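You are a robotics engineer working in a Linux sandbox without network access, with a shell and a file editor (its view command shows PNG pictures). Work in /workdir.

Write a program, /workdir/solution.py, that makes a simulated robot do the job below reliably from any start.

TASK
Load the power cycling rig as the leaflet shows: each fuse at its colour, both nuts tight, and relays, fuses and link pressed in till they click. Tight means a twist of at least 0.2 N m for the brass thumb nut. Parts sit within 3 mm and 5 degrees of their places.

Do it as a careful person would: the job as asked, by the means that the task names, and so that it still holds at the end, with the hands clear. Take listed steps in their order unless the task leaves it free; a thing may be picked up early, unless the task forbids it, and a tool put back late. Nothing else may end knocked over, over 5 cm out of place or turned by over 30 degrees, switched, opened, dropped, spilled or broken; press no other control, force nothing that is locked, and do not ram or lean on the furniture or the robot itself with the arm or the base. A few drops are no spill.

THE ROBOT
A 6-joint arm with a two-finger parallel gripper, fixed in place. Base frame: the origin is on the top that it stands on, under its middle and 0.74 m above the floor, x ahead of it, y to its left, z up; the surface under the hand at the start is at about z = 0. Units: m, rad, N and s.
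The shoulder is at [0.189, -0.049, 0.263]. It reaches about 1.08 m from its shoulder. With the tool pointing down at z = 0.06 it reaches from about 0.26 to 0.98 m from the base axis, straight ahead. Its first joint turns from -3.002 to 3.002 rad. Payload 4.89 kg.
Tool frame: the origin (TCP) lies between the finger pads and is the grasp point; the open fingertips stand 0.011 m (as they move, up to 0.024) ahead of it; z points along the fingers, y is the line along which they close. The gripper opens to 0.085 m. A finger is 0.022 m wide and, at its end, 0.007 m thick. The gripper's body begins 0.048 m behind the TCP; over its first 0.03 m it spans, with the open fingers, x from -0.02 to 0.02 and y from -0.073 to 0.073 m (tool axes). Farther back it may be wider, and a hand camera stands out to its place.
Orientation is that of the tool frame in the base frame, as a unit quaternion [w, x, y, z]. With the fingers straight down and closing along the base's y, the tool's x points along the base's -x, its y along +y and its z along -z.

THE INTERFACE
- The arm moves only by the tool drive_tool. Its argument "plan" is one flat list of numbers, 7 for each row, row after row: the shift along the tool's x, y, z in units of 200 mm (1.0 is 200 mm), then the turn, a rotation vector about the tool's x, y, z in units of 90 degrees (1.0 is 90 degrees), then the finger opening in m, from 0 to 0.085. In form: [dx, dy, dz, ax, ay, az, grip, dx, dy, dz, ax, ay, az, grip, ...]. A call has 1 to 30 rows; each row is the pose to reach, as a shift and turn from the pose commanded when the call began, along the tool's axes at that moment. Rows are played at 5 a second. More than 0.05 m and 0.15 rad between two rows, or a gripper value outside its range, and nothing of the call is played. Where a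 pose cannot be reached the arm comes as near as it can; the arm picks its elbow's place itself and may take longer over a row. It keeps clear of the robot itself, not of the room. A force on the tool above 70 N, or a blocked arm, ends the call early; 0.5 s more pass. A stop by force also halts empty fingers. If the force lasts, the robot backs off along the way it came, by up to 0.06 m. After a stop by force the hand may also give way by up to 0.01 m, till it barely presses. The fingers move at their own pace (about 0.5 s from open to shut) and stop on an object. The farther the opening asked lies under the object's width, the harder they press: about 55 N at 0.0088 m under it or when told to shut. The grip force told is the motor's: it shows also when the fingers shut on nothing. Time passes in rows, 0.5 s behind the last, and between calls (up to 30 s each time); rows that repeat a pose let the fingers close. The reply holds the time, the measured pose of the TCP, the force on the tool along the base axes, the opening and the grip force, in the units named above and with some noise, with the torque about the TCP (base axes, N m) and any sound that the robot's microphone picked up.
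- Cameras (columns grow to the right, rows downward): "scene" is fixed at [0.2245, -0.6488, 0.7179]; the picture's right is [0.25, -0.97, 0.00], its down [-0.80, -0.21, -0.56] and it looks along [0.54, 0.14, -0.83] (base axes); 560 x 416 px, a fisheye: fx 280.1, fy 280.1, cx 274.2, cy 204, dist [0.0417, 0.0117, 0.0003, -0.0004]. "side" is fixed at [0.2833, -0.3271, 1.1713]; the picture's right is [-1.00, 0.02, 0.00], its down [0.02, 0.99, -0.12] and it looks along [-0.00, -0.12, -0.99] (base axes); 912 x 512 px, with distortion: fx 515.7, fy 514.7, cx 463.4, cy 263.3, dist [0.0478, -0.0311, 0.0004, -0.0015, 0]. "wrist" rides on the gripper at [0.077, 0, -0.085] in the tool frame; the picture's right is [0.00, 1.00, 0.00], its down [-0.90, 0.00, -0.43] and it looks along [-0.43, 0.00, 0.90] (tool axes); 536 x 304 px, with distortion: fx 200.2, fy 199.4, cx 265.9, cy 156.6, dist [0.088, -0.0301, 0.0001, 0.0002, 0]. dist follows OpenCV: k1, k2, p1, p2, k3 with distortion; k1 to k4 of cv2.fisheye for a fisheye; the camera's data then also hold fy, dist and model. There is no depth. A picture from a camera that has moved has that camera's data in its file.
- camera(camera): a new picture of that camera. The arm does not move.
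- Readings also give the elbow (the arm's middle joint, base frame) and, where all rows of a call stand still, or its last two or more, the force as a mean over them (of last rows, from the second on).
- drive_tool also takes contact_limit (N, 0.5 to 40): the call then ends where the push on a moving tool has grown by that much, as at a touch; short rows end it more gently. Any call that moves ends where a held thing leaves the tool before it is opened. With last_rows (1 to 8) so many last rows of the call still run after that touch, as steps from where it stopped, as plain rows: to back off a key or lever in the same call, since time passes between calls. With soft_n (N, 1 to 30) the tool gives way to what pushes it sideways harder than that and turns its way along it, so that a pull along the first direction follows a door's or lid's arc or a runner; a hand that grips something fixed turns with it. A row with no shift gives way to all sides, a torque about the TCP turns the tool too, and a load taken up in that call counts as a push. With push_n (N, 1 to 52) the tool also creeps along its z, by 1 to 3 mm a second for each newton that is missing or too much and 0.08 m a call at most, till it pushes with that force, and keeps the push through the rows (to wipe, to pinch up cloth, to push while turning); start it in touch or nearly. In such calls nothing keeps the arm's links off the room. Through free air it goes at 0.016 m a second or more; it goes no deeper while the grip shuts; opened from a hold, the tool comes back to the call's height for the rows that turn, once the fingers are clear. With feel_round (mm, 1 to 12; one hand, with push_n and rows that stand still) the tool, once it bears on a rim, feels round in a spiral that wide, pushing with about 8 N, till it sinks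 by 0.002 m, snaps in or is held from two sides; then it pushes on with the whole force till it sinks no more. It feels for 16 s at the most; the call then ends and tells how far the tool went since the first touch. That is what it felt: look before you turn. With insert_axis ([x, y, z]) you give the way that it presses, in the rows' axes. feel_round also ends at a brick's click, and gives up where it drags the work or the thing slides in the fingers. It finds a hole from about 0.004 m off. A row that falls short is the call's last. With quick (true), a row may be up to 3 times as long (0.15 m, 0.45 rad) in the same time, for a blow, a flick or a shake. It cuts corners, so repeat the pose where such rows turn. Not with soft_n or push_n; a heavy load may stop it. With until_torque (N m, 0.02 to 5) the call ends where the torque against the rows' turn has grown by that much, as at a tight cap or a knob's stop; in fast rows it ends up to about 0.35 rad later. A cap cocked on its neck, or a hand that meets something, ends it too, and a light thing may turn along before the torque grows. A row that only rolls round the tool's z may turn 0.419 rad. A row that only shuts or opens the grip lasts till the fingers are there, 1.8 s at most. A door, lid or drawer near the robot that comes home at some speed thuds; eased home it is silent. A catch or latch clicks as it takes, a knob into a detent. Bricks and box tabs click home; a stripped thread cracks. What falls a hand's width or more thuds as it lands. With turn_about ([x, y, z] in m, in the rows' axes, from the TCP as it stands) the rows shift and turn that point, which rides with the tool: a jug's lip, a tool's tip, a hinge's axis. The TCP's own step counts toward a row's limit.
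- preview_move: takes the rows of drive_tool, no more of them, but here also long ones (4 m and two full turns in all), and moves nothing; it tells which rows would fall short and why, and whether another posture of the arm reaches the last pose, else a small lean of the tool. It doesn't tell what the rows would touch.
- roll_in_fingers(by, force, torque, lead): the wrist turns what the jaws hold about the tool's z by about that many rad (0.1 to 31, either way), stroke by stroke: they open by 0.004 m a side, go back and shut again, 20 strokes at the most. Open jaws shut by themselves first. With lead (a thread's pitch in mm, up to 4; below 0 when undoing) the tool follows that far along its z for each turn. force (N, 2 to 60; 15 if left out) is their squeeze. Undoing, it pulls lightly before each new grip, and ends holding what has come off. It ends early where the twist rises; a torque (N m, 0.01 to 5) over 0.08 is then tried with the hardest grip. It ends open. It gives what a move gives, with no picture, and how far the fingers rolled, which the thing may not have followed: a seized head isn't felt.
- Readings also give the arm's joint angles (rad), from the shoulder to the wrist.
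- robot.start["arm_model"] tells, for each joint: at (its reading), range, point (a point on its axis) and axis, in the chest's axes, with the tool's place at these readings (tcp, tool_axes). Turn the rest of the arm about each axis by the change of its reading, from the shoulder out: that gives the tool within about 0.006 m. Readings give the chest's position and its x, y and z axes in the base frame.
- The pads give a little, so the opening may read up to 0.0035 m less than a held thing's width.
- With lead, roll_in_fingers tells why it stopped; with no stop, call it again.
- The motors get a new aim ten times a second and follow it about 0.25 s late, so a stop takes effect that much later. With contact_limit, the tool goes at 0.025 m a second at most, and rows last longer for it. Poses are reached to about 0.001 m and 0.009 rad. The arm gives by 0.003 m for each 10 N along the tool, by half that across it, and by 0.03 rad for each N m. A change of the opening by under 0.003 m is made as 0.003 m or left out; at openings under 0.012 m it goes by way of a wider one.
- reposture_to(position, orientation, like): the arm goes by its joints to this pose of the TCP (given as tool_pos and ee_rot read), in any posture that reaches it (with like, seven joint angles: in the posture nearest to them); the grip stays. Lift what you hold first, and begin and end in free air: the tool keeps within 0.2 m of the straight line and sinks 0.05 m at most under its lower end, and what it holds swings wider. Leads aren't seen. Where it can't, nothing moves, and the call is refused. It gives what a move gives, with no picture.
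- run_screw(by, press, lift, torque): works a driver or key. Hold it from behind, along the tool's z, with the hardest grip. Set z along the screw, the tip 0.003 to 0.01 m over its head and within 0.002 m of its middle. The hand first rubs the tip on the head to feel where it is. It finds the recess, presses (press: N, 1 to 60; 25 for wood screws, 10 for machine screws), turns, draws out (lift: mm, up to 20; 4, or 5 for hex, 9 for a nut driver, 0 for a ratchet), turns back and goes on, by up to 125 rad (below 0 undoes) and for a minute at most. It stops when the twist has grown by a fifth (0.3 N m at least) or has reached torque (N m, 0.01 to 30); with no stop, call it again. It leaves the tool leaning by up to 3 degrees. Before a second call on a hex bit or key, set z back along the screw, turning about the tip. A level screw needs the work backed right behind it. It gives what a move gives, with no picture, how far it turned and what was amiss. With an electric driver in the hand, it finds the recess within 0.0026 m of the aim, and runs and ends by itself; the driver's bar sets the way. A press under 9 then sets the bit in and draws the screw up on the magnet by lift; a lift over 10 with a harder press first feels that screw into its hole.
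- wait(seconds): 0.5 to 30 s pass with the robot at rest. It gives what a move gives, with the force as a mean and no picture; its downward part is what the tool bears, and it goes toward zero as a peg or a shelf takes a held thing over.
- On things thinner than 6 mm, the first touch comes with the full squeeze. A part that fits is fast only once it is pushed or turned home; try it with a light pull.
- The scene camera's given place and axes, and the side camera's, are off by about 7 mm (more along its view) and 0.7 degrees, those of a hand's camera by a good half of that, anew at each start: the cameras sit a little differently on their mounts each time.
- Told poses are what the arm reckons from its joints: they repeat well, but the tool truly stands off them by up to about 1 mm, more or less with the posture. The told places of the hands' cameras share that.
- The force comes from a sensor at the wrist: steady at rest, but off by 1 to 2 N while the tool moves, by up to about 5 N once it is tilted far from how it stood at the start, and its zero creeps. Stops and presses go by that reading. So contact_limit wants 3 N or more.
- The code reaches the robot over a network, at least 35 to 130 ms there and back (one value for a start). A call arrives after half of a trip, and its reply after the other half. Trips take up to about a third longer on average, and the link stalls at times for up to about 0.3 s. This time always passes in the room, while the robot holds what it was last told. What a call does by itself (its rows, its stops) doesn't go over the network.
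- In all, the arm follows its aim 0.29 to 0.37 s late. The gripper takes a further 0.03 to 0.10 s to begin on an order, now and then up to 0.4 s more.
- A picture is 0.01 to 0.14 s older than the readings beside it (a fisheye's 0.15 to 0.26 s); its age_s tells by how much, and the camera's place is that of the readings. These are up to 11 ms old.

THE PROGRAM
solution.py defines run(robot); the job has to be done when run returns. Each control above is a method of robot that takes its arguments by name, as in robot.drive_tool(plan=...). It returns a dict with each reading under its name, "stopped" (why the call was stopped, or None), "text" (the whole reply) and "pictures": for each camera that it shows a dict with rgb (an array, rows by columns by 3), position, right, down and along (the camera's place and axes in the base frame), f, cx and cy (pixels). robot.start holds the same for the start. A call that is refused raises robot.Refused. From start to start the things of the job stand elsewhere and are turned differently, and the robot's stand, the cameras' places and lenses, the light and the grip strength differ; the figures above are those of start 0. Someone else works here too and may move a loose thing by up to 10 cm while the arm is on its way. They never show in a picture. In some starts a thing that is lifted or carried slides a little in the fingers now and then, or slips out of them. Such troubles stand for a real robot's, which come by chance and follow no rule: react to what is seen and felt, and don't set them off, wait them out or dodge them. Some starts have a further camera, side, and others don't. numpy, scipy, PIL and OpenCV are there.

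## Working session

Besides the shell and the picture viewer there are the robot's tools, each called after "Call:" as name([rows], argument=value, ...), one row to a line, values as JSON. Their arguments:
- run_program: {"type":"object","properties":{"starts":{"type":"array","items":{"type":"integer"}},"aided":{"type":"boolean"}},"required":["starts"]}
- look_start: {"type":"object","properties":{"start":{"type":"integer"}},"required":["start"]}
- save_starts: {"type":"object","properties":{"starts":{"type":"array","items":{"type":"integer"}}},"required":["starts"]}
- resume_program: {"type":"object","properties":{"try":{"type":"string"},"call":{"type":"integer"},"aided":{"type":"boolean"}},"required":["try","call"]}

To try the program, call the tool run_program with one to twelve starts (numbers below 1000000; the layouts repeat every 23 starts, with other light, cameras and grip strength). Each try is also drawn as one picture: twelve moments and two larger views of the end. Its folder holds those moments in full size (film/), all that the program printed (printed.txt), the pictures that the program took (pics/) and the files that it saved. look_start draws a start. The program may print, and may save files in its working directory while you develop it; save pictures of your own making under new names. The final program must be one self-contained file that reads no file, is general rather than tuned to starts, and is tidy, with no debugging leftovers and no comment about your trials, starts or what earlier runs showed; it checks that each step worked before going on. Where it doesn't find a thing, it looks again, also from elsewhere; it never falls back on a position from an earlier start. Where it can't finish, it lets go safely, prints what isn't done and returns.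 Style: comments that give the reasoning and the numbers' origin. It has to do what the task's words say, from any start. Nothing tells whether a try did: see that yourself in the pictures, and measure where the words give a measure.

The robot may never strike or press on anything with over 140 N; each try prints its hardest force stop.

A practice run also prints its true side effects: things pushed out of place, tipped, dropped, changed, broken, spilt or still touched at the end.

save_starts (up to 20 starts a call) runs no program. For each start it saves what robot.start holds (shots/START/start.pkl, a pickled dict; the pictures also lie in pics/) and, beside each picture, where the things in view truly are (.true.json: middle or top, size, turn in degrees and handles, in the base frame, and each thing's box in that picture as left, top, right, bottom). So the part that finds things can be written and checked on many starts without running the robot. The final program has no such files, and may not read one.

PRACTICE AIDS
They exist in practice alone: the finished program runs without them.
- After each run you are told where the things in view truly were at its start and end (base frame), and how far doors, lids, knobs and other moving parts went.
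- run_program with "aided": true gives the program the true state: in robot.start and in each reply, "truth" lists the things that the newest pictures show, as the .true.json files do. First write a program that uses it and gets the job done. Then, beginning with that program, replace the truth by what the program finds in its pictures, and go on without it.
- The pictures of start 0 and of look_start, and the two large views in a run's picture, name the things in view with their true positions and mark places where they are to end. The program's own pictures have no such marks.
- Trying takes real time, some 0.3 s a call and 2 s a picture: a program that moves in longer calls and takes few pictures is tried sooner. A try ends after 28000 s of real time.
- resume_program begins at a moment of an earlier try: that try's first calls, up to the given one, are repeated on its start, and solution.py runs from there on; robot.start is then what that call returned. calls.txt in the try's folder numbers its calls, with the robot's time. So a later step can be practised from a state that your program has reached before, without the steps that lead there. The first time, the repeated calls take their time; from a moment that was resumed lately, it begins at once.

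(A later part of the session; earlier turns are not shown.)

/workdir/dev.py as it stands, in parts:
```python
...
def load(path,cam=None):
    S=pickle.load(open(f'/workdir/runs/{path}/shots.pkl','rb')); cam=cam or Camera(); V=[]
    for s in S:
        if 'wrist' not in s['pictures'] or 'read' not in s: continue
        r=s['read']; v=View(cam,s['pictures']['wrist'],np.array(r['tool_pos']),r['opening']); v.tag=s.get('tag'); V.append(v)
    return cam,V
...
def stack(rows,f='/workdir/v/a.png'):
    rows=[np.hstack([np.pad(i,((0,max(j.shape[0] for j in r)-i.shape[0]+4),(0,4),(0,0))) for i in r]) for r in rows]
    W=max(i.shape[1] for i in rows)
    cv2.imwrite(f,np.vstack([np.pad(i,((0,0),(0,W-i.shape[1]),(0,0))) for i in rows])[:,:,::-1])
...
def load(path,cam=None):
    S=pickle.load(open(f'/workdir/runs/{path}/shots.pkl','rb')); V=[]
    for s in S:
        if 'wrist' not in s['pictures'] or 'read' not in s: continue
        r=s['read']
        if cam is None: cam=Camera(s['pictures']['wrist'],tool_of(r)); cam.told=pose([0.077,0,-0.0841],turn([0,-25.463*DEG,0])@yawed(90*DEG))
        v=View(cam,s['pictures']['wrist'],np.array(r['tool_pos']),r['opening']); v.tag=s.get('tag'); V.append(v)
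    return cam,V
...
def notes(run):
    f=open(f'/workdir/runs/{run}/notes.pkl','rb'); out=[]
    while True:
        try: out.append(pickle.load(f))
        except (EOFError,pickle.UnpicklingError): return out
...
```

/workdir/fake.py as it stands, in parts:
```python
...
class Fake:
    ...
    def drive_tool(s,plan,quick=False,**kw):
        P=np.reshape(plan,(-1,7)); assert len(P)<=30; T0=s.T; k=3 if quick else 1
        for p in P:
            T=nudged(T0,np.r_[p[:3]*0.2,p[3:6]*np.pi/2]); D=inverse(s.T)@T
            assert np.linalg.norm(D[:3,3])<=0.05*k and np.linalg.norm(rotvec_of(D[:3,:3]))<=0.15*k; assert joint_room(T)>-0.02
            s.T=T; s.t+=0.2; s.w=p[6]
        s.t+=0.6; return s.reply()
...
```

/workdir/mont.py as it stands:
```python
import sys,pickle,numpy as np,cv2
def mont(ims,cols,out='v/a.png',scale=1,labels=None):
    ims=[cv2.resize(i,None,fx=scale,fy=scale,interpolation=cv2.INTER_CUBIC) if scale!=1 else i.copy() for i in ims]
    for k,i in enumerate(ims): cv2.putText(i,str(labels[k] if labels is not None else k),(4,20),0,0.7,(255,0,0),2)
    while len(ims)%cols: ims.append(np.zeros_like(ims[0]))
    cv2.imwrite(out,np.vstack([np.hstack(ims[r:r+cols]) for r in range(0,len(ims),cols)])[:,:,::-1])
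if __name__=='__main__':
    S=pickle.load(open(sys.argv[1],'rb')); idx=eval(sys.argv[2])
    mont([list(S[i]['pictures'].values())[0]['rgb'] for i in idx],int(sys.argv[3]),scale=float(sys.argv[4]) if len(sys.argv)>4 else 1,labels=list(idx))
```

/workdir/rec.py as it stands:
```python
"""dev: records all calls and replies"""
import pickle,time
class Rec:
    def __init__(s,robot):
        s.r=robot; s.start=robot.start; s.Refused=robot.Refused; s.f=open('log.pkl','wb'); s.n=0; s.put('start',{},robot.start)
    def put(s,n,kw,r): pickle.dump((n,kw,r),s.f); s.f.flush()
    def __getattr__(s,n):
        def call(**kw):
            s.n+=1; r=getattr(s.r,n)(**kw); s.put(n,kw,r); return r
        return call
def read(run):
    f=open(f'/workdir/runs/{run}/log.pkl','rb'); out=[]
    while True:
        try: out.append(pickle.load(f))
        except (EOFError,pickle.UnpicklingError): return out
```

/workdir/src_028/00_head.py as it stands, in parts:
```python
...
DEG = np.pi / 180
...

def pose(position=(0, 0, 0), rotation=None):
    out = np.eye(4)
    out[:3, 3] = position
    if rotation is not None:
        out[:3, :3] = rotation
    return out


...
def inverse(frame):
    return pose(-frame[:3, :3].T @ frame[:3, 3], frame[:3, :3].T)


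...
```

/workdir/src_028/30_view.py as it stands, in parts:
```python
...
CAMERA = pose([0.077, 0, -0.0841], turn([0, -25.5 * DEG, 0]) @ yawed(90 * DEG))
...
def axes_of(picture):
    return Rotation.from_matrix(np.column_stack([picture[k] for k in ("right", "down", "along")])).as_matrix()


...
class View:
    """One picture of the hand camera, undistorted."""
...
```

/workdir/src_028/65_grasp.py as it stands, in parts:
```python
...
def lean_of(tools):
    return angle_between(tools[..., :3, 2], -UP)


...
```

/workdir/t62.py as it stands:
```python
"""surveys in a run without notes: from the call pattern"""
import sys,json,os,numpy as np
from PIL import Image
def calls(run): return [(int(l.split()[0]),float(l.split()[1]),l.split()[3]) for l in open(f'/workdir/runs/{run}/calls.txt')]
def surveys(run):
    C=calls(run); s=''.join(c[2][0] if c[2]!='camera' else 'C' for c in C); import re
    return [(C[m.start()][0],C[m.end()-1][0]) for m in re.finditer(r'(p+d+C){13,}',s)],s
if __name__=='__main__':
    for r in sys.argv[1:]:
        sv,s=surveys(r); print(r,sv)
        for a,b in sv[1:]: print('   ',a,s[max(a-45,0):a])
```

```bash
cd /workdir; cp final.py good_028.py; export OMP_NUM_THREADS=1 OPENBLAS_NUM_THREADS=1; cat > t70.py <<'EOF'
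"""measures nuts, link, green fuse and relays from a run's own last pictures, and shows them"""
from dev import *
import json
from PIL import Image
def pics(run): return sorted(glob.glob(f'/workdir/runs/{run}/pics/*_wrist.png'),key=lambda f:int(os.path.basename(f).split('_')[0]))
if __name__=='__main__':
    rows=[]
    for run in sys.argv[1:]:
        fs=pics(run); row=[]
        for f in fs[-2:]:
            im=np.array(Image.open(f).convert('RGB')); cv2.putText(im,run[4:],(5,20),0,0.7,(255,0,0),2); row.append(cv2.resize(im,(440,250)))
        film=sorted(glob.glob(f'/workdir/runs/{run}/film.png'))[0]; im=np.array(Image.open(film).convert('RGB'))
        row.append(cv2.resize(im[600:,:],(800,250),interpolation=cv2.INTER_AREA))
        rows.append(row)
    stack(rows)
EOF
python3 t70.py 028_start115 028_start117 028_start118 028_start119 028_start120 028_start121; cp v/a.png v/e1.png; python3 t70.py 028_start125 028_start129 028_start130 028_start132 028_start133 028_start137; cp v/a.png v/e2.png; python3 t62.py 028_start130 028_start132 028_start117
```

```text
028_start130 [(10, 68), (843, 915)]
    843 CpdCpdpCddddpdCdddddddddddpdCpdCpdCpdpCdddddp
028_start132 [(2, 60), (861, 925), (967, 1022), (1094, 1158)]
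    861 pdCpdppppdpCddddpddCpdCpdddddddddddddddpddddp
    967 pdCpddppppdpCddddpdCpdCpdddddddddddddddpddddp
    1094 dCpddppppdpCddddpdCpdCpddddddddddddddddpddddp
028_start117 [(2, 59), (339, 412), (1037, 1092)]
    339 dCdddddddddCdddddddCddddddddddCddddddddpddddp
    1037 dCpdCpdCpdpCddddpddCpdCpdddddddddddddddpddddp
```

View /workdir/v/e1.png

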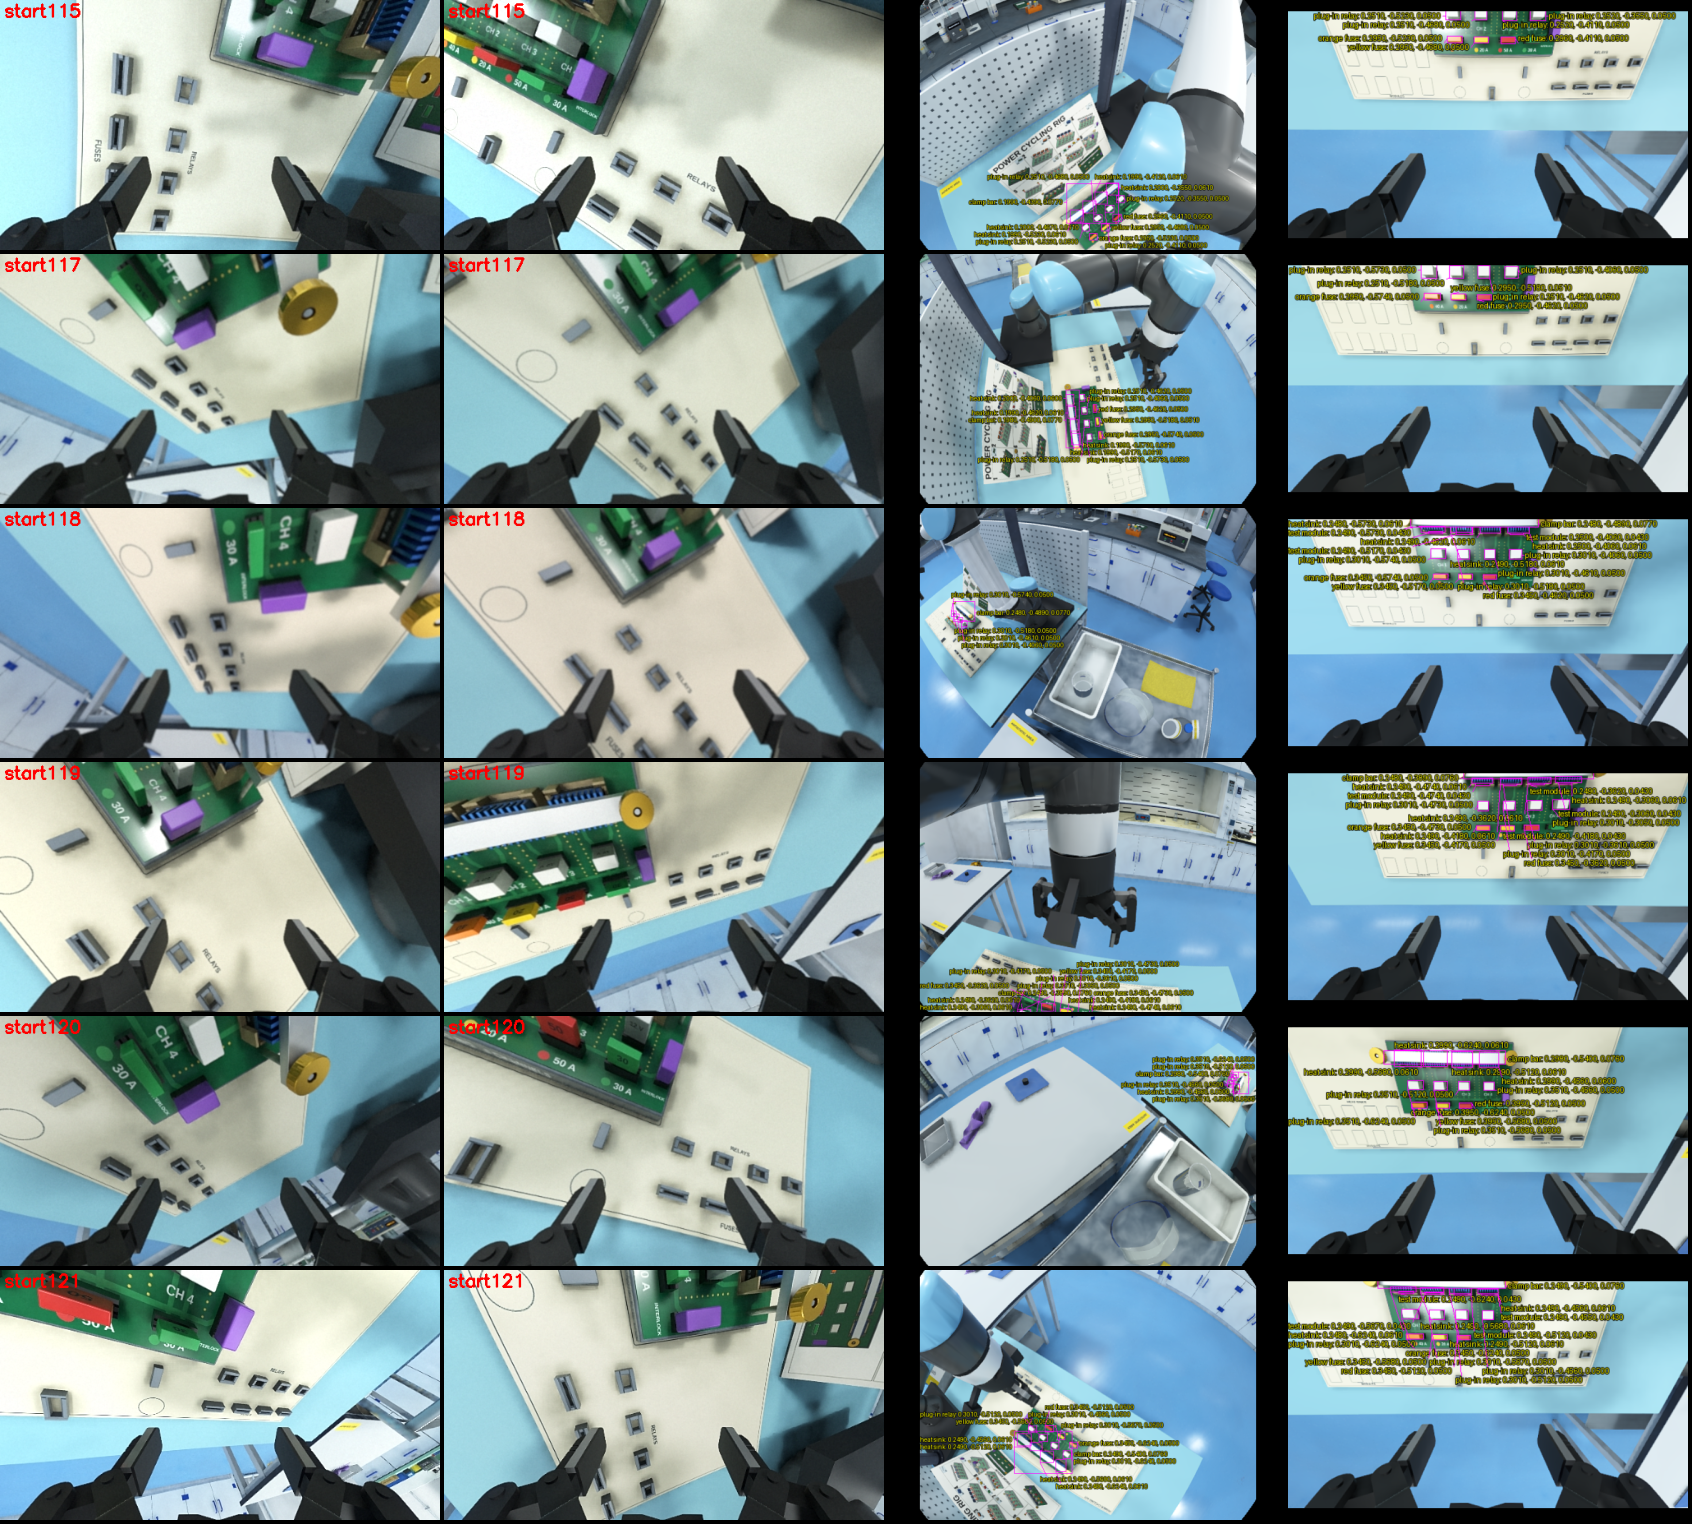

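View /workdir/v/e2.png

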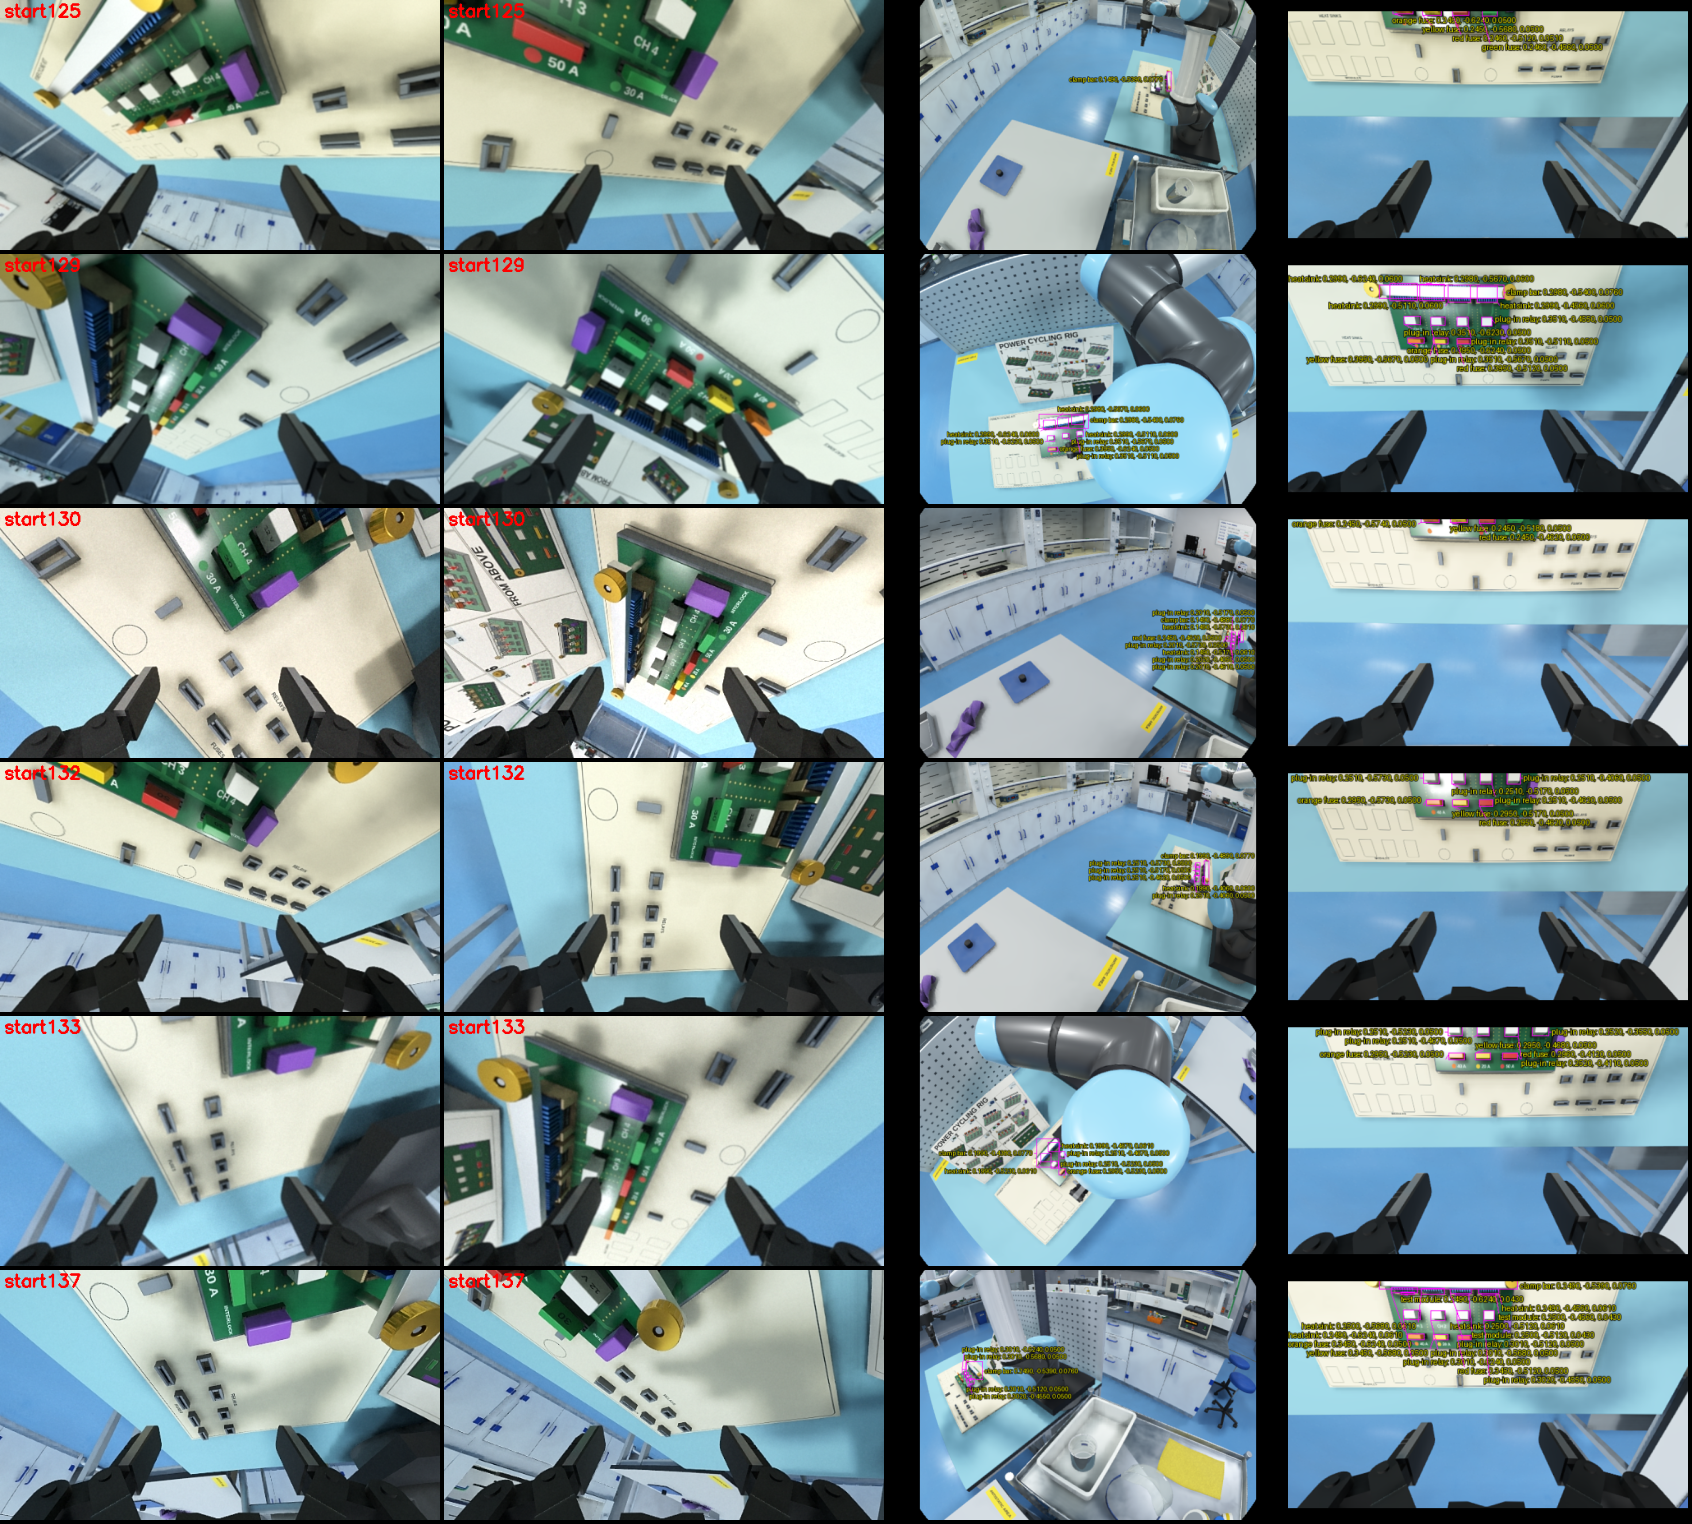

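```bash
cd /workdir; export OMP_NUM_THREADS=1 OPENBLAS_NUM_THREADS=1; cat > t71.py <<'EOF'
"""RUN:call ... pictures by call number (camera calls)"""
from t70 import *
from t62 import calls
def pic_at(run,call):
    cams=[c[0] for c in calls(run) if c[2]=='camera']; return pics(run)[1+cams.index(call)]
def view_at(run,call,cam,opening=0.085):
    f=pic_at(run,call); j=json.load(open(f[:-4]+'.json')); j['rgb']=np.array(Image.open(f).convert('RGB'))
    T=pose(j['position'],axes_of(j))@inverse(cam.told); return View(cam,j,T[:3,3],opening)
if __name__=='__main__':
    rows=[[]]
    for a in sys.argv[1:]:
        run,lo,hi=a.split(':'); C=calls(run)
        print(run,' '.join('%d:%.1f%s'%(c[0],c[1],c[2][0]) for c in C if int(lo)<=c[0]<=int(hi)))
        for c in C:
            if c[2]=='camera' and int(lo)<=c[0]<=int(hi):
                f=pic_at(run,c[0]); j=json.load(open(f[:-4]+'.json')); T=pose(j['position'],axes_of(j))@inverse(CAMERA); im=np.array(Image.open(f).convert('RGB')); cv2.putText(im,'%s %d'%(run[4:],c[0]),(5,20),0,0.7,(255,0,0),2)
                print('  ',c[0],T[:3,3].round(3),'z',T[:3,2].round(2),'y',T[:3,1].round(2),'lean',round(lean_of(T)/DEG))
                if len(rows[-1])==3: rows.append([])
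                rows[-1].append(im)
    stack(rows)
EOF
python3 t71.py 028_start130:825:850 028_start132:820:862
```

```text
028_start130 825:1379.1p 826:1381.6d 827:1381.7c 828:1381.9p 829:1383.8d 830:1384.0c 831:1384.2p 832:1387.1d 833:1387.2c 834:1388.7p 835:1391.4d 836:1391.5p 837:1391.6c 838:1393.0d 839:1394.7d 840:1395.8d 841:1397.5d 842:1399.3d 843:1399.4p 844:1401.2d 845:1401.2c 846:1401.4p 847:1403.5d 848:1403.6c 849:1403.8p 850:1406.5d
   827 [ 0.414 -0.299  0.095] z [ 0.19 -0.42 -0.89] y [0.94 0.34 0.04] lean 27
   830 [ 0.414 -0.342  0.094] z [ 0.44  0.16 -0.88] y [0.   0.98 0.18] lean 28
   833 [ 0.382 -0.253  0.076] z [-0.34 -0.03 -0.94] y [-0.87 -0.35  0.33] lean 20
   837 [ 0.376 -0.269  0.079] z [-0. -0. -1.] y [-0.2   0.98  0.  ] lean 0
   845 [ 0.22  -0.437  0.115] z [ 0.13 -0.24 -0.96] y [-0.71  0.66 -0.26] lean 16
   848 [ 0.22  -0.503  0.131] z [ 0.15 -0.14 -0.98] y [ 0.69  0.73 -0.01] lean 12
028_start132 820:1348.9p 821:1350.9d 822:1351.1p 823:1351.2p 824:1351.3p 825:1351.6p 826:1353.2d 827:1353.4p 828:1353.5c 829:1354.9d 830:1356.4d 831:1358.3d 832:1359.8d 833:1360.0p 834:1363.5d 835:1365.3d 836:1365.5c 837:1365.7p 838:1368.7d 839:1368.9c 840:1369.2p 841:1372.0d 842:1373.3d 843:1374.9d 844:1376.2d 845:1377.5d 846:1378.9d 847:1380.2d 848:1381.5d 849:1382.8d 850:1384.0d 851:1385.3d 852:1386.6d 853:1387.7d 854:1389.0d 855:1390.3d 856:1390.5p 857:1394.0d 858:1396.1d 859:1397.4d 860:1398.9d 861:1399.0p 862:1401.9d
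   828 [ 0.404 -0.665  0.08 ] z [ 0.02  0.63 -0.78] y [-1.    0.01 -0.02] lean 39
   836 [ 0.275 -0.383  0.105] z [ 0.01  0.76 -0.64] y [ 1.   -0.01  0.  ] lean 50
   839 [ 0.254 -0.611  0.099] z [ 0.01  0.78 -0.63] y [ 1.   -0.01  0.  ] lean 51
```

View /workdir/v/a.png

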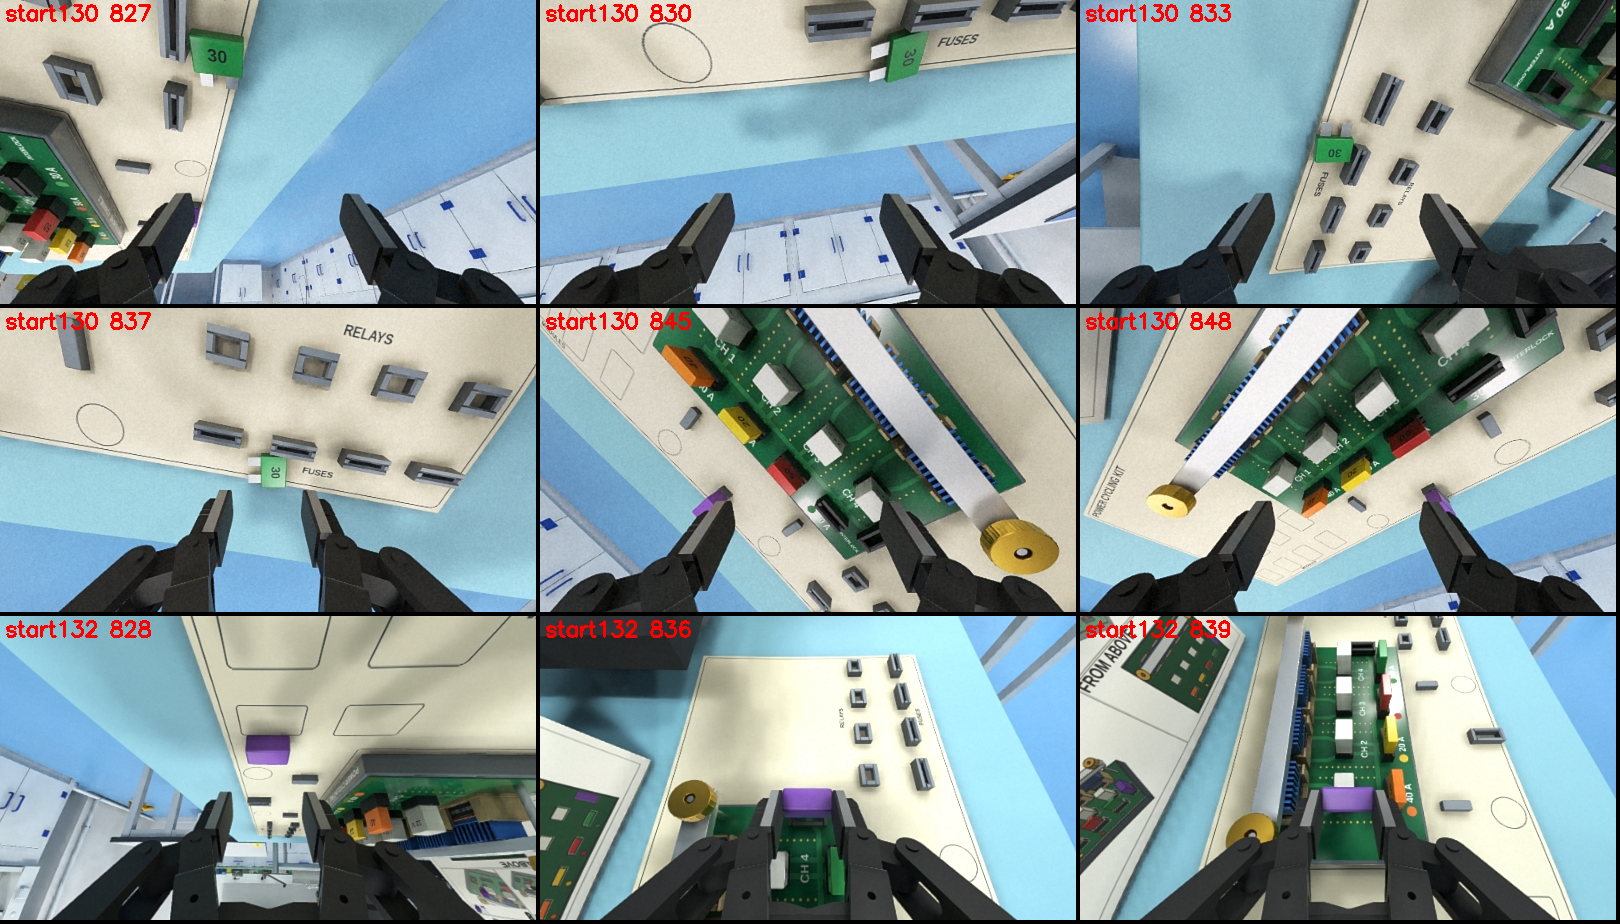

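```bash
cd /workdir; for r in runs/02[1237]_*; do [ -f $r/notes.txt ] && grep -v -e follow -e stage -e pregrasp -e ' grip ' $r/notes.txt | cut -d' ' -f4- | grep -A2 'move the link' | cut -c1-60 | tr '\n' '|' | sed "s#^#${r#runs/} #; s/move the link//g; s/hover//g; s/$/\n/"; done; grep -n -B1 -A3 "^LINK\|^RELAY\|^FUSES\|^LYING\|^ON_\|^def leaflet_steps" src/15_parts.py; sed -n '/^def leaflet_steps/,$p' src/15_parts.py
cat > solution.py <<'EOF'
def run(robot):
    show = lambda r: print({k: r.get(k) for k in ("tool_pos", "ee_rot", "ft_force", "wrist_torque", "opening", "stopped")})
    show(robot.start)
    robot.camera(camera="wrist")
    for grip in (0.040, 0.036, 0.032, 0.028, 0.0):
        show(robot.drive_tool(plan=[0, 0, 0, 0, 0, 0, grip] * 2))
        robot.camera(camera="wrist")
EOF
```

```text
021_start46  24.9 1.64 0| 0.599 [-0.0 0.1 -0.0] [0.0 1.0 0.0]|pressed -0.0527 snap|
021_start47  16.4 49.5 35| 0.581 [0.9 -0.0 0.6] [-0.0 0.4 0.0]|pressed -0.476 snap|
021_start48  12.8 47.7 45| 0.839 [-0.3 0.0 -0.2] [-0.0 -8.0 0.1]|TROUBLE the link has slid too far in the fingers |--| 16.3 42.3 40| 0.64 [1.5 0.0 1.0] [-0.0 -0.1 0.0]|pressed -0.121 snap|
022_start49  25 2.89 5| 0.521 [0.1 -0.2 0.1] [0.0 -1.1 -0.1]|pressed -0.737 snap|
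022_start50  24.7 5.02 5| 0.669 [-0.5 0.0 -0.4] [0.0 0.3 0.0]|pressed -0.668 snap|
022_start52  16 44.2 45| 0.683 [-0.2 0.1 -0.1] [0.0 -0.4 -0.0]|TROUBLE a pose was out of reach stopped in row 2: the force |--| 16.4 44.8 45| 0.702 [-0.4 -0.0 -0.3] [0.0 -2.0 -0.0]|TROUBLE a pose was out of reach |--| 14.1 45.5 45| 0.76 [-0.7 -0.0 -0.5] [0.0 0.9 -0.0]|pressed -0.61 snap|
022_start56  10.6 34.6 55|DROP 2 3 [225.1 -426.0 154.8]|TROUBLE there is no part in the fingers |--| 17 23.5 65| 0.639 [-0.4 0.1 -0.3] [-0.0 -0.7 0.1]|pressed 0.242 snap|
023_start60  9.15 34.3 55| 0.72 [-0.3 0.0 -0.2] [-0.0 -0.0 0.0]|pressed -0.409 snap|
023_start61  24.7 1.91 5| 0.614 [-0.7 0.1 -0.5] [-0.0 0.0 0.0]|pressed -0.372 snap|
023_start63  9.03 35.1 55| 0.776 [-2.5 -0.0 1.4] [0.0 -0.0 -0.1]|pressed -3.81 |--| 16.6 45.7 35| 0.38 [0.1 -0.0 0.1] [-0.0 -0.0 0.0]|pressed 0.701 snap|
023_start64  24.8 0.481 0| 0.593 [0.1 -0.1 0.1] [-0.0 -0.1 -0.0]|pressed -0.45 snap|
023_start69  24.8 1.37 0| 0.654 [0.1 -0.0 0.0] [-0.0 -1.1 -0.0]|pressed -0.646 snap|
023_start71  10.4 39.4 50|TROUBLE there is no part in the fingers stopped in row 11: t|survey 1 19|--| 22.8 24.9 65| 0.689 [-0.7 -0.0 -0.6] [-0.0 -0.7 0.0]|pressed -0.105 snap|
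023_start74  10.5 49.6 40| 0.673 [-2.1 -0.1 1.6] [0.1 -0.0 -0.1]|pressed -3.09 snap|
027_start103  25.1 1.14 0| 0.582 [0.0 -0.2 0.0] [-0.0 -0.8 -0.1]|pressed -0.801 snap|
027_start97  8.91 30.9 60| 0.692 [-0.2 -0.1 -0.1] [0.0 1.0 -0.1]|pressed -0.375 snap|
11-# The ways to lie on a face. Every part is the same turned half round, so four of the six are enough.
12:LYING = UPRIGHT, FLAT, ON_END, UPSIDE_DOWN = [turn(np.array(rotvec) * 90 * DEG)
13-                                              for rotvec in ((0, 0, 0), (1, 0, 0), (0, 1, 0), (2, 0, 0))]
14-HOLE_RADIUS = 3.6 * MM
15-ROUNDING = 0.3 * MM  # edges are rounded, so they show this far inside the boxes
--
98-           [UPRIGHT, FLAT], holes=(0,))
99:RELAY = Kind("relay", [(block((23, 16, 25), (0, 0, 3.5)), "white"), (block((14, 8, 7), (0, 0, -12.5)), "black")],
100-             [FLAT, ON_END])
101:LINK = Kind("link", [(block((34, 16, 22), (0, 0, 3.5)), "purple"), (block((26, 8.5, 7), (0, 0, -11)), "black")],
102-            [FLAT, ON_END])
103:FUSES = {colour: fuse_kind(colour) for colour in ("orange", "yellow", "red", "green")}
104-KIT = [MODULE] * 4 + [SINK] * 4 + [BAR] + [NUT] * 2 + [RELAY] * 4 + list(FUSES.values()) + [LINK]
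105-
106-
--
124-
125:def leaflet_steps(colours):
126-    """The leaflet's steps in their order, each a list of places; `colours` are those of the channels' dots."""
127-    def place(name, kind, position, depth, push, steepest, yaw=90):
128-        return Place(name, kind, pose(np.array(position) * MM, yawed(yaw * DEG)), depth * MM, push, steepest * DEG)
def leaflet_steps(colours):
    """The leaflet's steps in their order, each a list of places; `colours` are those of the channels' dots."""
    def place(name, kind, position, depth, push, steepest, yaw=90):
        return Place(name, kind, pose(np.array(position) * MM, yawed(yaw * DEG)), depth * MM, push, steepest * DEG)

    channels = [(f"channel {k + 1}'s ", y, FUSES[colours[k]]) for k, y in enumerate(CHANNELS)]
    return [[place(name + "module", MODULE, (POCKET_X, y, 42.6), 19, 12, 16) for name, y, _ in channels],
            [place(name + "heat sink", SINK, (POCKET_X, y, 60.6), 5, 12, 16) for name, y, _ in channels],
            [place("the clamp bar", BAR, (POCKET_X, 0, 76.6), 21, 15, 26)],
            [place(f"nut {k + 1}", NUT, (POCKET_X, y, 94.5), 5, 10, 1) for k, y in enumerate((-STUD_Y, STUD_Y))],
            [place(name + "relay", RELAY, (RELAY_X, y, 49.6), 6, CLICKING, 66) for name, y, _ in channels],
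            [place(name + fuse.name, fuse, (FUSE_X, y, 49.6), 10, CLICKING, 66) for name, y, fuse in channels],
            [place("the link", LINK, (30, 126, 48.1), 6, CLICKING, 66, yaw=0)]]
```

Call:
resume_program(try="028_start130", call=839)

```text
start 130: the program ran to its end; ended at 1401 s after 11 calls; force stops 0; side effects: pc fuse green is still touched; picture: runs/029_start130/film.png
truly, at the start (base frame, m): test module middle [0.193, -0.815, 0.015], turned 139.0 degrees; heat sink middle [0.367, -0.375, 0.019], turned 64.0 degrees; test module middle [0.296, -0.777, 0.015], turned -42.0 degrees; heat sink middle [0.213, -0.665, 0.019], turned 74.0 degrees; test module middle [0.198, -0.715, 0.015], turned 2.0 degrees; heat sink middle [0.365, -0.54, 0.019], turned 27.0 degrees; test module middle [0.402, -0.783, 0.012], turned -71.0 degrees; heat sink middle [0.278, -0.865, 0.019], turned -67.0 degrees; clamp bar middle [0.314, -0.49, 0.021], turned 90.0 degrees; plug-in relay middle [0.22, -0.311, 0.016], turned -39.0 degrees; orange fuse middle [0.377, -0.196, 0.013], turned -97.0 degrees; plug-in relay middle [0.255, -0.262, 0.016], turned -109.0 degrees; yellow fuse middle [0.352, -0.312, 0.026], turned 90.0 degrees; plug-in relay middle [0.253, -0.209, 0.016], turned -177.0 degrees; red fuse middle [0.351, -0.103, 0.008], turned -179.0 degrees; plug-in relay middle [0.226, -0.099, 0.012], turned -85.0 degrees
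truly, at the end (base frame, m): test module middle [0.149, -0.573, 0.043], turned -90.0 degrees; heat sink middle [0.149, -0.574, 0.061], turned -90.0 degrees; test module middle [0.15, -0.517, 0.043], turned 90.0 degrees; heat sink middle [0.149, -0.517, 0.061], turned 90.0 degrees; test module middle [0.15, -0.405, 0.043], turned 90.0 degrees; heat sink middle [0.149, -0.461, 0.061], turned 89.0 degrees; test module middle [0.15, -0.461, 0.043], turned -91.0 degrees; heat sink middle [0.15, -0.406, 0.06], turned -90.0 degrees; clamp bar middle [0.149, -0.488, 0.077], turned 90.0 degrees; plug-in relay middle [0.201, -0.573, 0.05], turned -91.0 degrees; orange fuse middle [0.245, -0.574, 0.05], turned -91.0 degrees; plug-in relay middle [0.202, -0.405, 0.05], turned -90.0 degrees; yellow fuse middle [0.245, -0.518, 0.05], turned 90.0 degrees; plug-in relay middle [0.202, -0.461, 0.05], turned -91.0 degrees; red fuse middle [0.246, -0.462, 0.05], turned -90.0 degrees; plug-in relay middle [0.201, -0.517, 0.05], turned -91.0 degrees
{'tool_pos': [0.3757, -0.2705, 0.0342], 'ee_rot': [-0.002, -0.099, 0.995, 0.0], 'ft_force': [-0.4, -0.2, 0.0], 'wrist_torque': [0.03, -0.04, -0.02], 'opening': 0.0435, 'stopped': None}
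{'tool_pos': [0.3757, -0.2705, 0.0341], 'ee_rot': [-0.002, -0.099, 0.995, 0.0], 'ft_force': [-0.6, -0.2, -0.2], 'wrist_torque': [0.03, -0.06, -0.01], 'opening': 0.0397, 'stopped': None}
{'tool_pos': [0.3757, -0.2705, 0.0341], 'ee_rot': [-0.002, -0.099, 0.995, 0.0], 'ft_force': [-0.5, 0.0, -0.1], 'wrist_torque': [0.0, -0.06, -0.01], 'opening': 0.0355, 'stopped': None}
{'tool_pos': [0.3757, -0.2704, 0.0341], 'ee_rot': [-0.002, -0.099, 0.995, 0.0], 'ft_force': [-0.4, -0.1, -0.1], 'wrist_torque': [0.01, -0.04, -0.01], 'opening': 0.032, 'stopped': None}
{'tool_pos': [0.3757, -0.2704, 0.0341], 'ee_rot': [-0.002, -0.099, 0.995, 0.0], 'ft_force': [-0.5, -0.3, 0.5], 'wrist_torque': [0.03, -0.06, -0.01], 'opening': 0.032, 'stopped': None}
{'tool_pos': [0.3757, -0.2704, 0.0342], 'ee_rot': [-0.002, -0.099, 0.995, 0.0], 'ft_force': [-0.1, -0.3, 0.0], 'wrist_torque': [0.02, -0.01, -0.02], 'opening': 0.032, 'stopped': None}
```

```bash
cd /workdir; cat > solution.py <<'EOF'
def run(robot):
    show = lambda r: print({k: r.get(k) for k in ("time", "tool_pos", "ee_rot", "ft_force", "wrist_torque", "opening", "stopped")})
    show(robot.start)
    robot.camera(camera="wrist")
    for grip in (0.0, 0.044, 0.0, 0.044, 0.0):
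        show(robot.drive_tool(plan=[0, 0, 0, 0, 0, 0, grip] * 2))
        robot.camera(camera="wrist")
EOF
```

```text
(no output)
```

Call:
resume_program(try="028_start130", call=840)

```text
start 130: the program ran to its end; ended at 1403 s after 11 calls; force stops 2, the hardest at 70 N; side effects: pc fuse green is still touched; picture: runs/030_start130/film.png
truly, at the start (base frame, m): test module middle [0.193, -0.815, 0.015], turned 139.0 degrees; heat sink middle [0.367, -0.375, 0.019], turned 64.0 degrees; test module middle [0.296, -0.777, 0.015], turned -42.0 degrees; heat sink middle [0.213, -0.665, 0.019], turned 74.0 degrees; test module middle [0.198, -0.715, 0.015], turned 2.0 degrees; heat sink middle [0.365, -0.54, 0.019], turned 27.0 degrees; test module middle [0.402, -0.783, 0.012], turned -71.0 degrees; heat sink middle [0.278, -0.865, 0.019], turned -67.0 degrees; clamp bar middle [0.314, -0.49, 0.021], turned 90.0 degrees; plug-in relay middle [0.22, -0.311, 0.016], turned -39.0 degrees; orange fuse middle [0.377, -0.196, 0.013], turned -97.0 degrees; plug-in relay middle [0.255, -0.262, 0.016], turned -109.0 degrees; yellow fuse middle [0.352, -0.312, 0.026], turned 90.0 degrees; plug-in relay middle [0.253, -0.209, 0.016], turned -177.0 degrees; red fuse middle [0.351, -0.103, 0.008], turned -179.0 degrees; plug-in relay middle [0.226, -0.099, 0.012], turned -85.0 degrees
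truly, at the end (base frame, m): test module middle [0.149, -0.573, 0.043], turned -90.0 degrees; heat sink middle [0.149, -0.574, 0.061], turned -90.0 degrees; test module middle [0.149, -0.517, 0.043], turned 90.0 degrees; heat sink middle [0.149, -0.517, 0.061], turned 90.0 degrees; test module middle [0.15, -0.405, 0.043], turned 90.0 degrees; heat sink middle [0.149, -0.461, 0.061], turned 89.0 degrees; test module middle [0.15, -0.461, 0.043], turned -91.0 degrees; heat sink middle [0.15, -0.406, 0.06], turned -90.0 degrees; clamp bar middle [0.149, -0.488, 0.077], turned 90.0 degrees; plug-in relay middle [0.201, -0.573, 0.05], turned -91.0 degrees; orange fuse middle [0.245, -0.574, 0.05], turned -91.0 degrees; plug-in relay middle [0.202, -0.405, 0.05], turned -90.0 degrees; yellow fuse middle [0.245, -0.518, 0.05], turned 90.0 degrees; plug-in relay middle [0.202, -0.461, 0.05], turned -91.0 degrees; red fuse middle [0.246, -0.462, 0.05], turned -90.0 degrees; plug-in relay middle [0.201, -0.517, 0.05], turned -91.0 degrees
{'time': 1395.8, 'tool_pos': [0.3753, -0.2696, 0.0364], 'ee_rot': [-0.002, -0.099, 0.995, -0.001], 'ft_force': [0.2, 1.6, 4.2], 'wrist_torque': [-0.15, 0.08, -0.01], 'opening': 0.0227, 'stopped': 'stopped in row 2: the force on the tool passed its limit at 70 N (the readings are from after the stop); the commanded pose is now the measured one'}
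{'time': 1397.0, 'tool_pos': [0.3753, -0.2697, 0.0364], 'ee_rot': [-0.002, -0.099, 0.995, -0.001], 'ft_force': [0.1, 1.1, 3.0], 'wrist_torque': [-0.15, 0.09, -0.02], 'opening': 0.0227, 'stopped': None}
{'time': 1398.5, 'tool_pos': [0.3754, -0.2697, 0.0352], 'ee_rot': [-0.002, -0.099, 0.995, -0.001], 'ft_force': [0.1, -0.3, -1.0], 'wrist_torque': [0.04, 0.04, -0.02], 'opening': 0.0442, 'stopped': None}
{'time': 1399.7, 'tool_pos': [0.3757, -0.2698, 0.0383], 'ee_rot': [-0.002, -0.1, 0.995, -0.002], 'ft_force': [1.0, -0.2, -0.1], 'wrist_torque': [-0.12, 0.02, -0.01], 'opening': 0.0211, 'stopped': 'stopped in row 1: the force on the tool passed its limit at 70 N (the readings are from after the stop); the commanded pose is now the measured one'}
{'time': 1401.1, 'tool_pos': [0.3757, -0.2697, 0.0382], 'ee_rot': [-0.002, -0.1, 0.995, -0.001], 'ft_force': [-0.1, -0.1, -1.5], 'wrist_torque': [0.0, 0.0, -0.03], 'opening': 0.0445, 'stopped': None}
{'time': 1402.8, 'tool_pos': [0.3757, -0.2698, 0.0383], 'ee_rot': [-0.002, -0.1, 0.995, -0.002], 'ft_force': [-0.1, -0.6, -0.7], 'wrist_torque': [0.09, 0.01, -0.02], 'opening': 0.0208, 'stopped': None}
```

```bash
cd /workdir; cat > solution.py <<'EOF'
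def run(robot):
    show = lambda r: print({k: r.get(k) for k in ("time", "tool_pos", "ft_force", "opening", "grip_force", "stopped")})
    for grip in (0.033, 0.0, 0.044, 0.033, 0.0, 0.044, 0.033, 0.0, 0.044, 0, 0.044, 0):
        show(robot.drive_tool(plan=[0, 0, 0, 0, 0, 0, grip] * 2))
EOF
python3 - <<'EOF'
import glob,re,collections
T=collections.defaultdict(list)
for f in glob.glob('/workdir/runs/02[237]_*/notes.txt'):
    L=[l.split(None,3)[3].strip() for l in open(f)]
    for i,l in enumerate(L):
        if l.startswith('move') and not l.startswith('move None'):
            w=l.split(); kind=[k for k in ('module','sink','bar','nut','relay','fuse','link') if k in l][0]; res='ok'
            for m in L[i+1:]:
                if m.startswith('DROP'): res='drop'; break
                if m.startswith('TROUBLE'): res='slip' if 'no part in' in m else 'FAIL' if ('go in' in m or 'slid' in m) else 'ok'; break
                if m.startswith(('close','inspect','survey')): break
            T[kind].append((float(w[-3]),res))
for k,v in T.items():
    v.sort(); print(k,len(v),'quartiles',[v[int(len(v)*q)][0] for q in (0,0.05,0.15,0.5)],'lowest',v[:8],'bad',[x for x in v if x[1] in('FAIL','slip')])
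EOF
```

```text
module 98 quartiles [16.7, 18.2, 19.8, 22.0] lowest [(16.7, 'drop'), (17.0, 'ok'), (17.3, 'ok'), (18.1, 'drop'), (18.2, 'ok'), (18.6, 'ok'), (18.6, 'ok'), (19.0, 'ok')] bad [(21.7, 'slip'), (21.9, 'slip')]
sink 90 quartiles [13.3, 22.9, 24.3, 25.3] lowest [(13.3, 'drop'), (18.7, 'ok'), (19.3, 'ok'), (20.9, 'ok'), (22.9, 'FAIL'), (23.0, 'ok'), (23.0, 'ok'), (23.3, 'ok')] bad [(22.9, 'FAIL'), (23.8, 'FAIL'), (24.3, 'FAIL'), (24.9, 'FAIL'), (24.9, 'FAIL'), (25.2, 'FAIL'), (25.3, 'FAIL')]
bar 20 quartiles [14.0, 14.7, 16.2, 16.7] lowest [(14.0, 'ok'), (14.7, 'ok'), (15.2, 'ok'), (16.2, 'ok'), (16.7, 'FAIL'), (16.7, 'drop'), (16.7, 'drop'), (16.7, 'ok')] bad [(16.7, 'FAIL')]
nut 34 quartiles [15.6, 16.2, 16.7, 18.3] lowest [(15.6, 'ok'), (16.2, 'ok'), (16.3, 'ok'), (16.5, 'ok'), (16.7, 'ok'), (16.7, 'ok'), (17.5, 'ok'), (17.6, 'ok')] bad []
relay 68 quartiles [8.9, 11.3, 13.6, 17.7] lowest [(8.9, 'ok'), (11.1, 'ok'), (11.3, 'drop'), (11.3, 'ok'), (11.5, 'ok'), (12.1, 'ok'), (12.2, 'FAIL'), (13.0, 'ok')] bad [(12.2, 'FAIL')]
fuse 63 quartiles [8.97, 10.0, 11.0, 12.3] lowest [(8.97, 'ok'), (9.66, 'ok'), (9.88, 'ok'), (10.0, 'ok'), (10.4, 'ok'), (10.5, 'ok'), (10.8, 'ok'), (10.8, 'ok')] bad [(11.0, 'slip'), (11.5, 'slip'), (11.7, 'slip')]
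link 18 quartiles [8.91, 8.91, 9.15, 16.6] lowest [(8.91, 'ok'), (9.03, 'FAIL'), (9.15, 'ok'), (10.4, 'slip'), (10.5, 'ok'), (10.6, 'drop'), (14.1, 'ok'), (16.0, 'ok')] bad [(9.03, 'FAIL'), (10.4, 'slip')]
```

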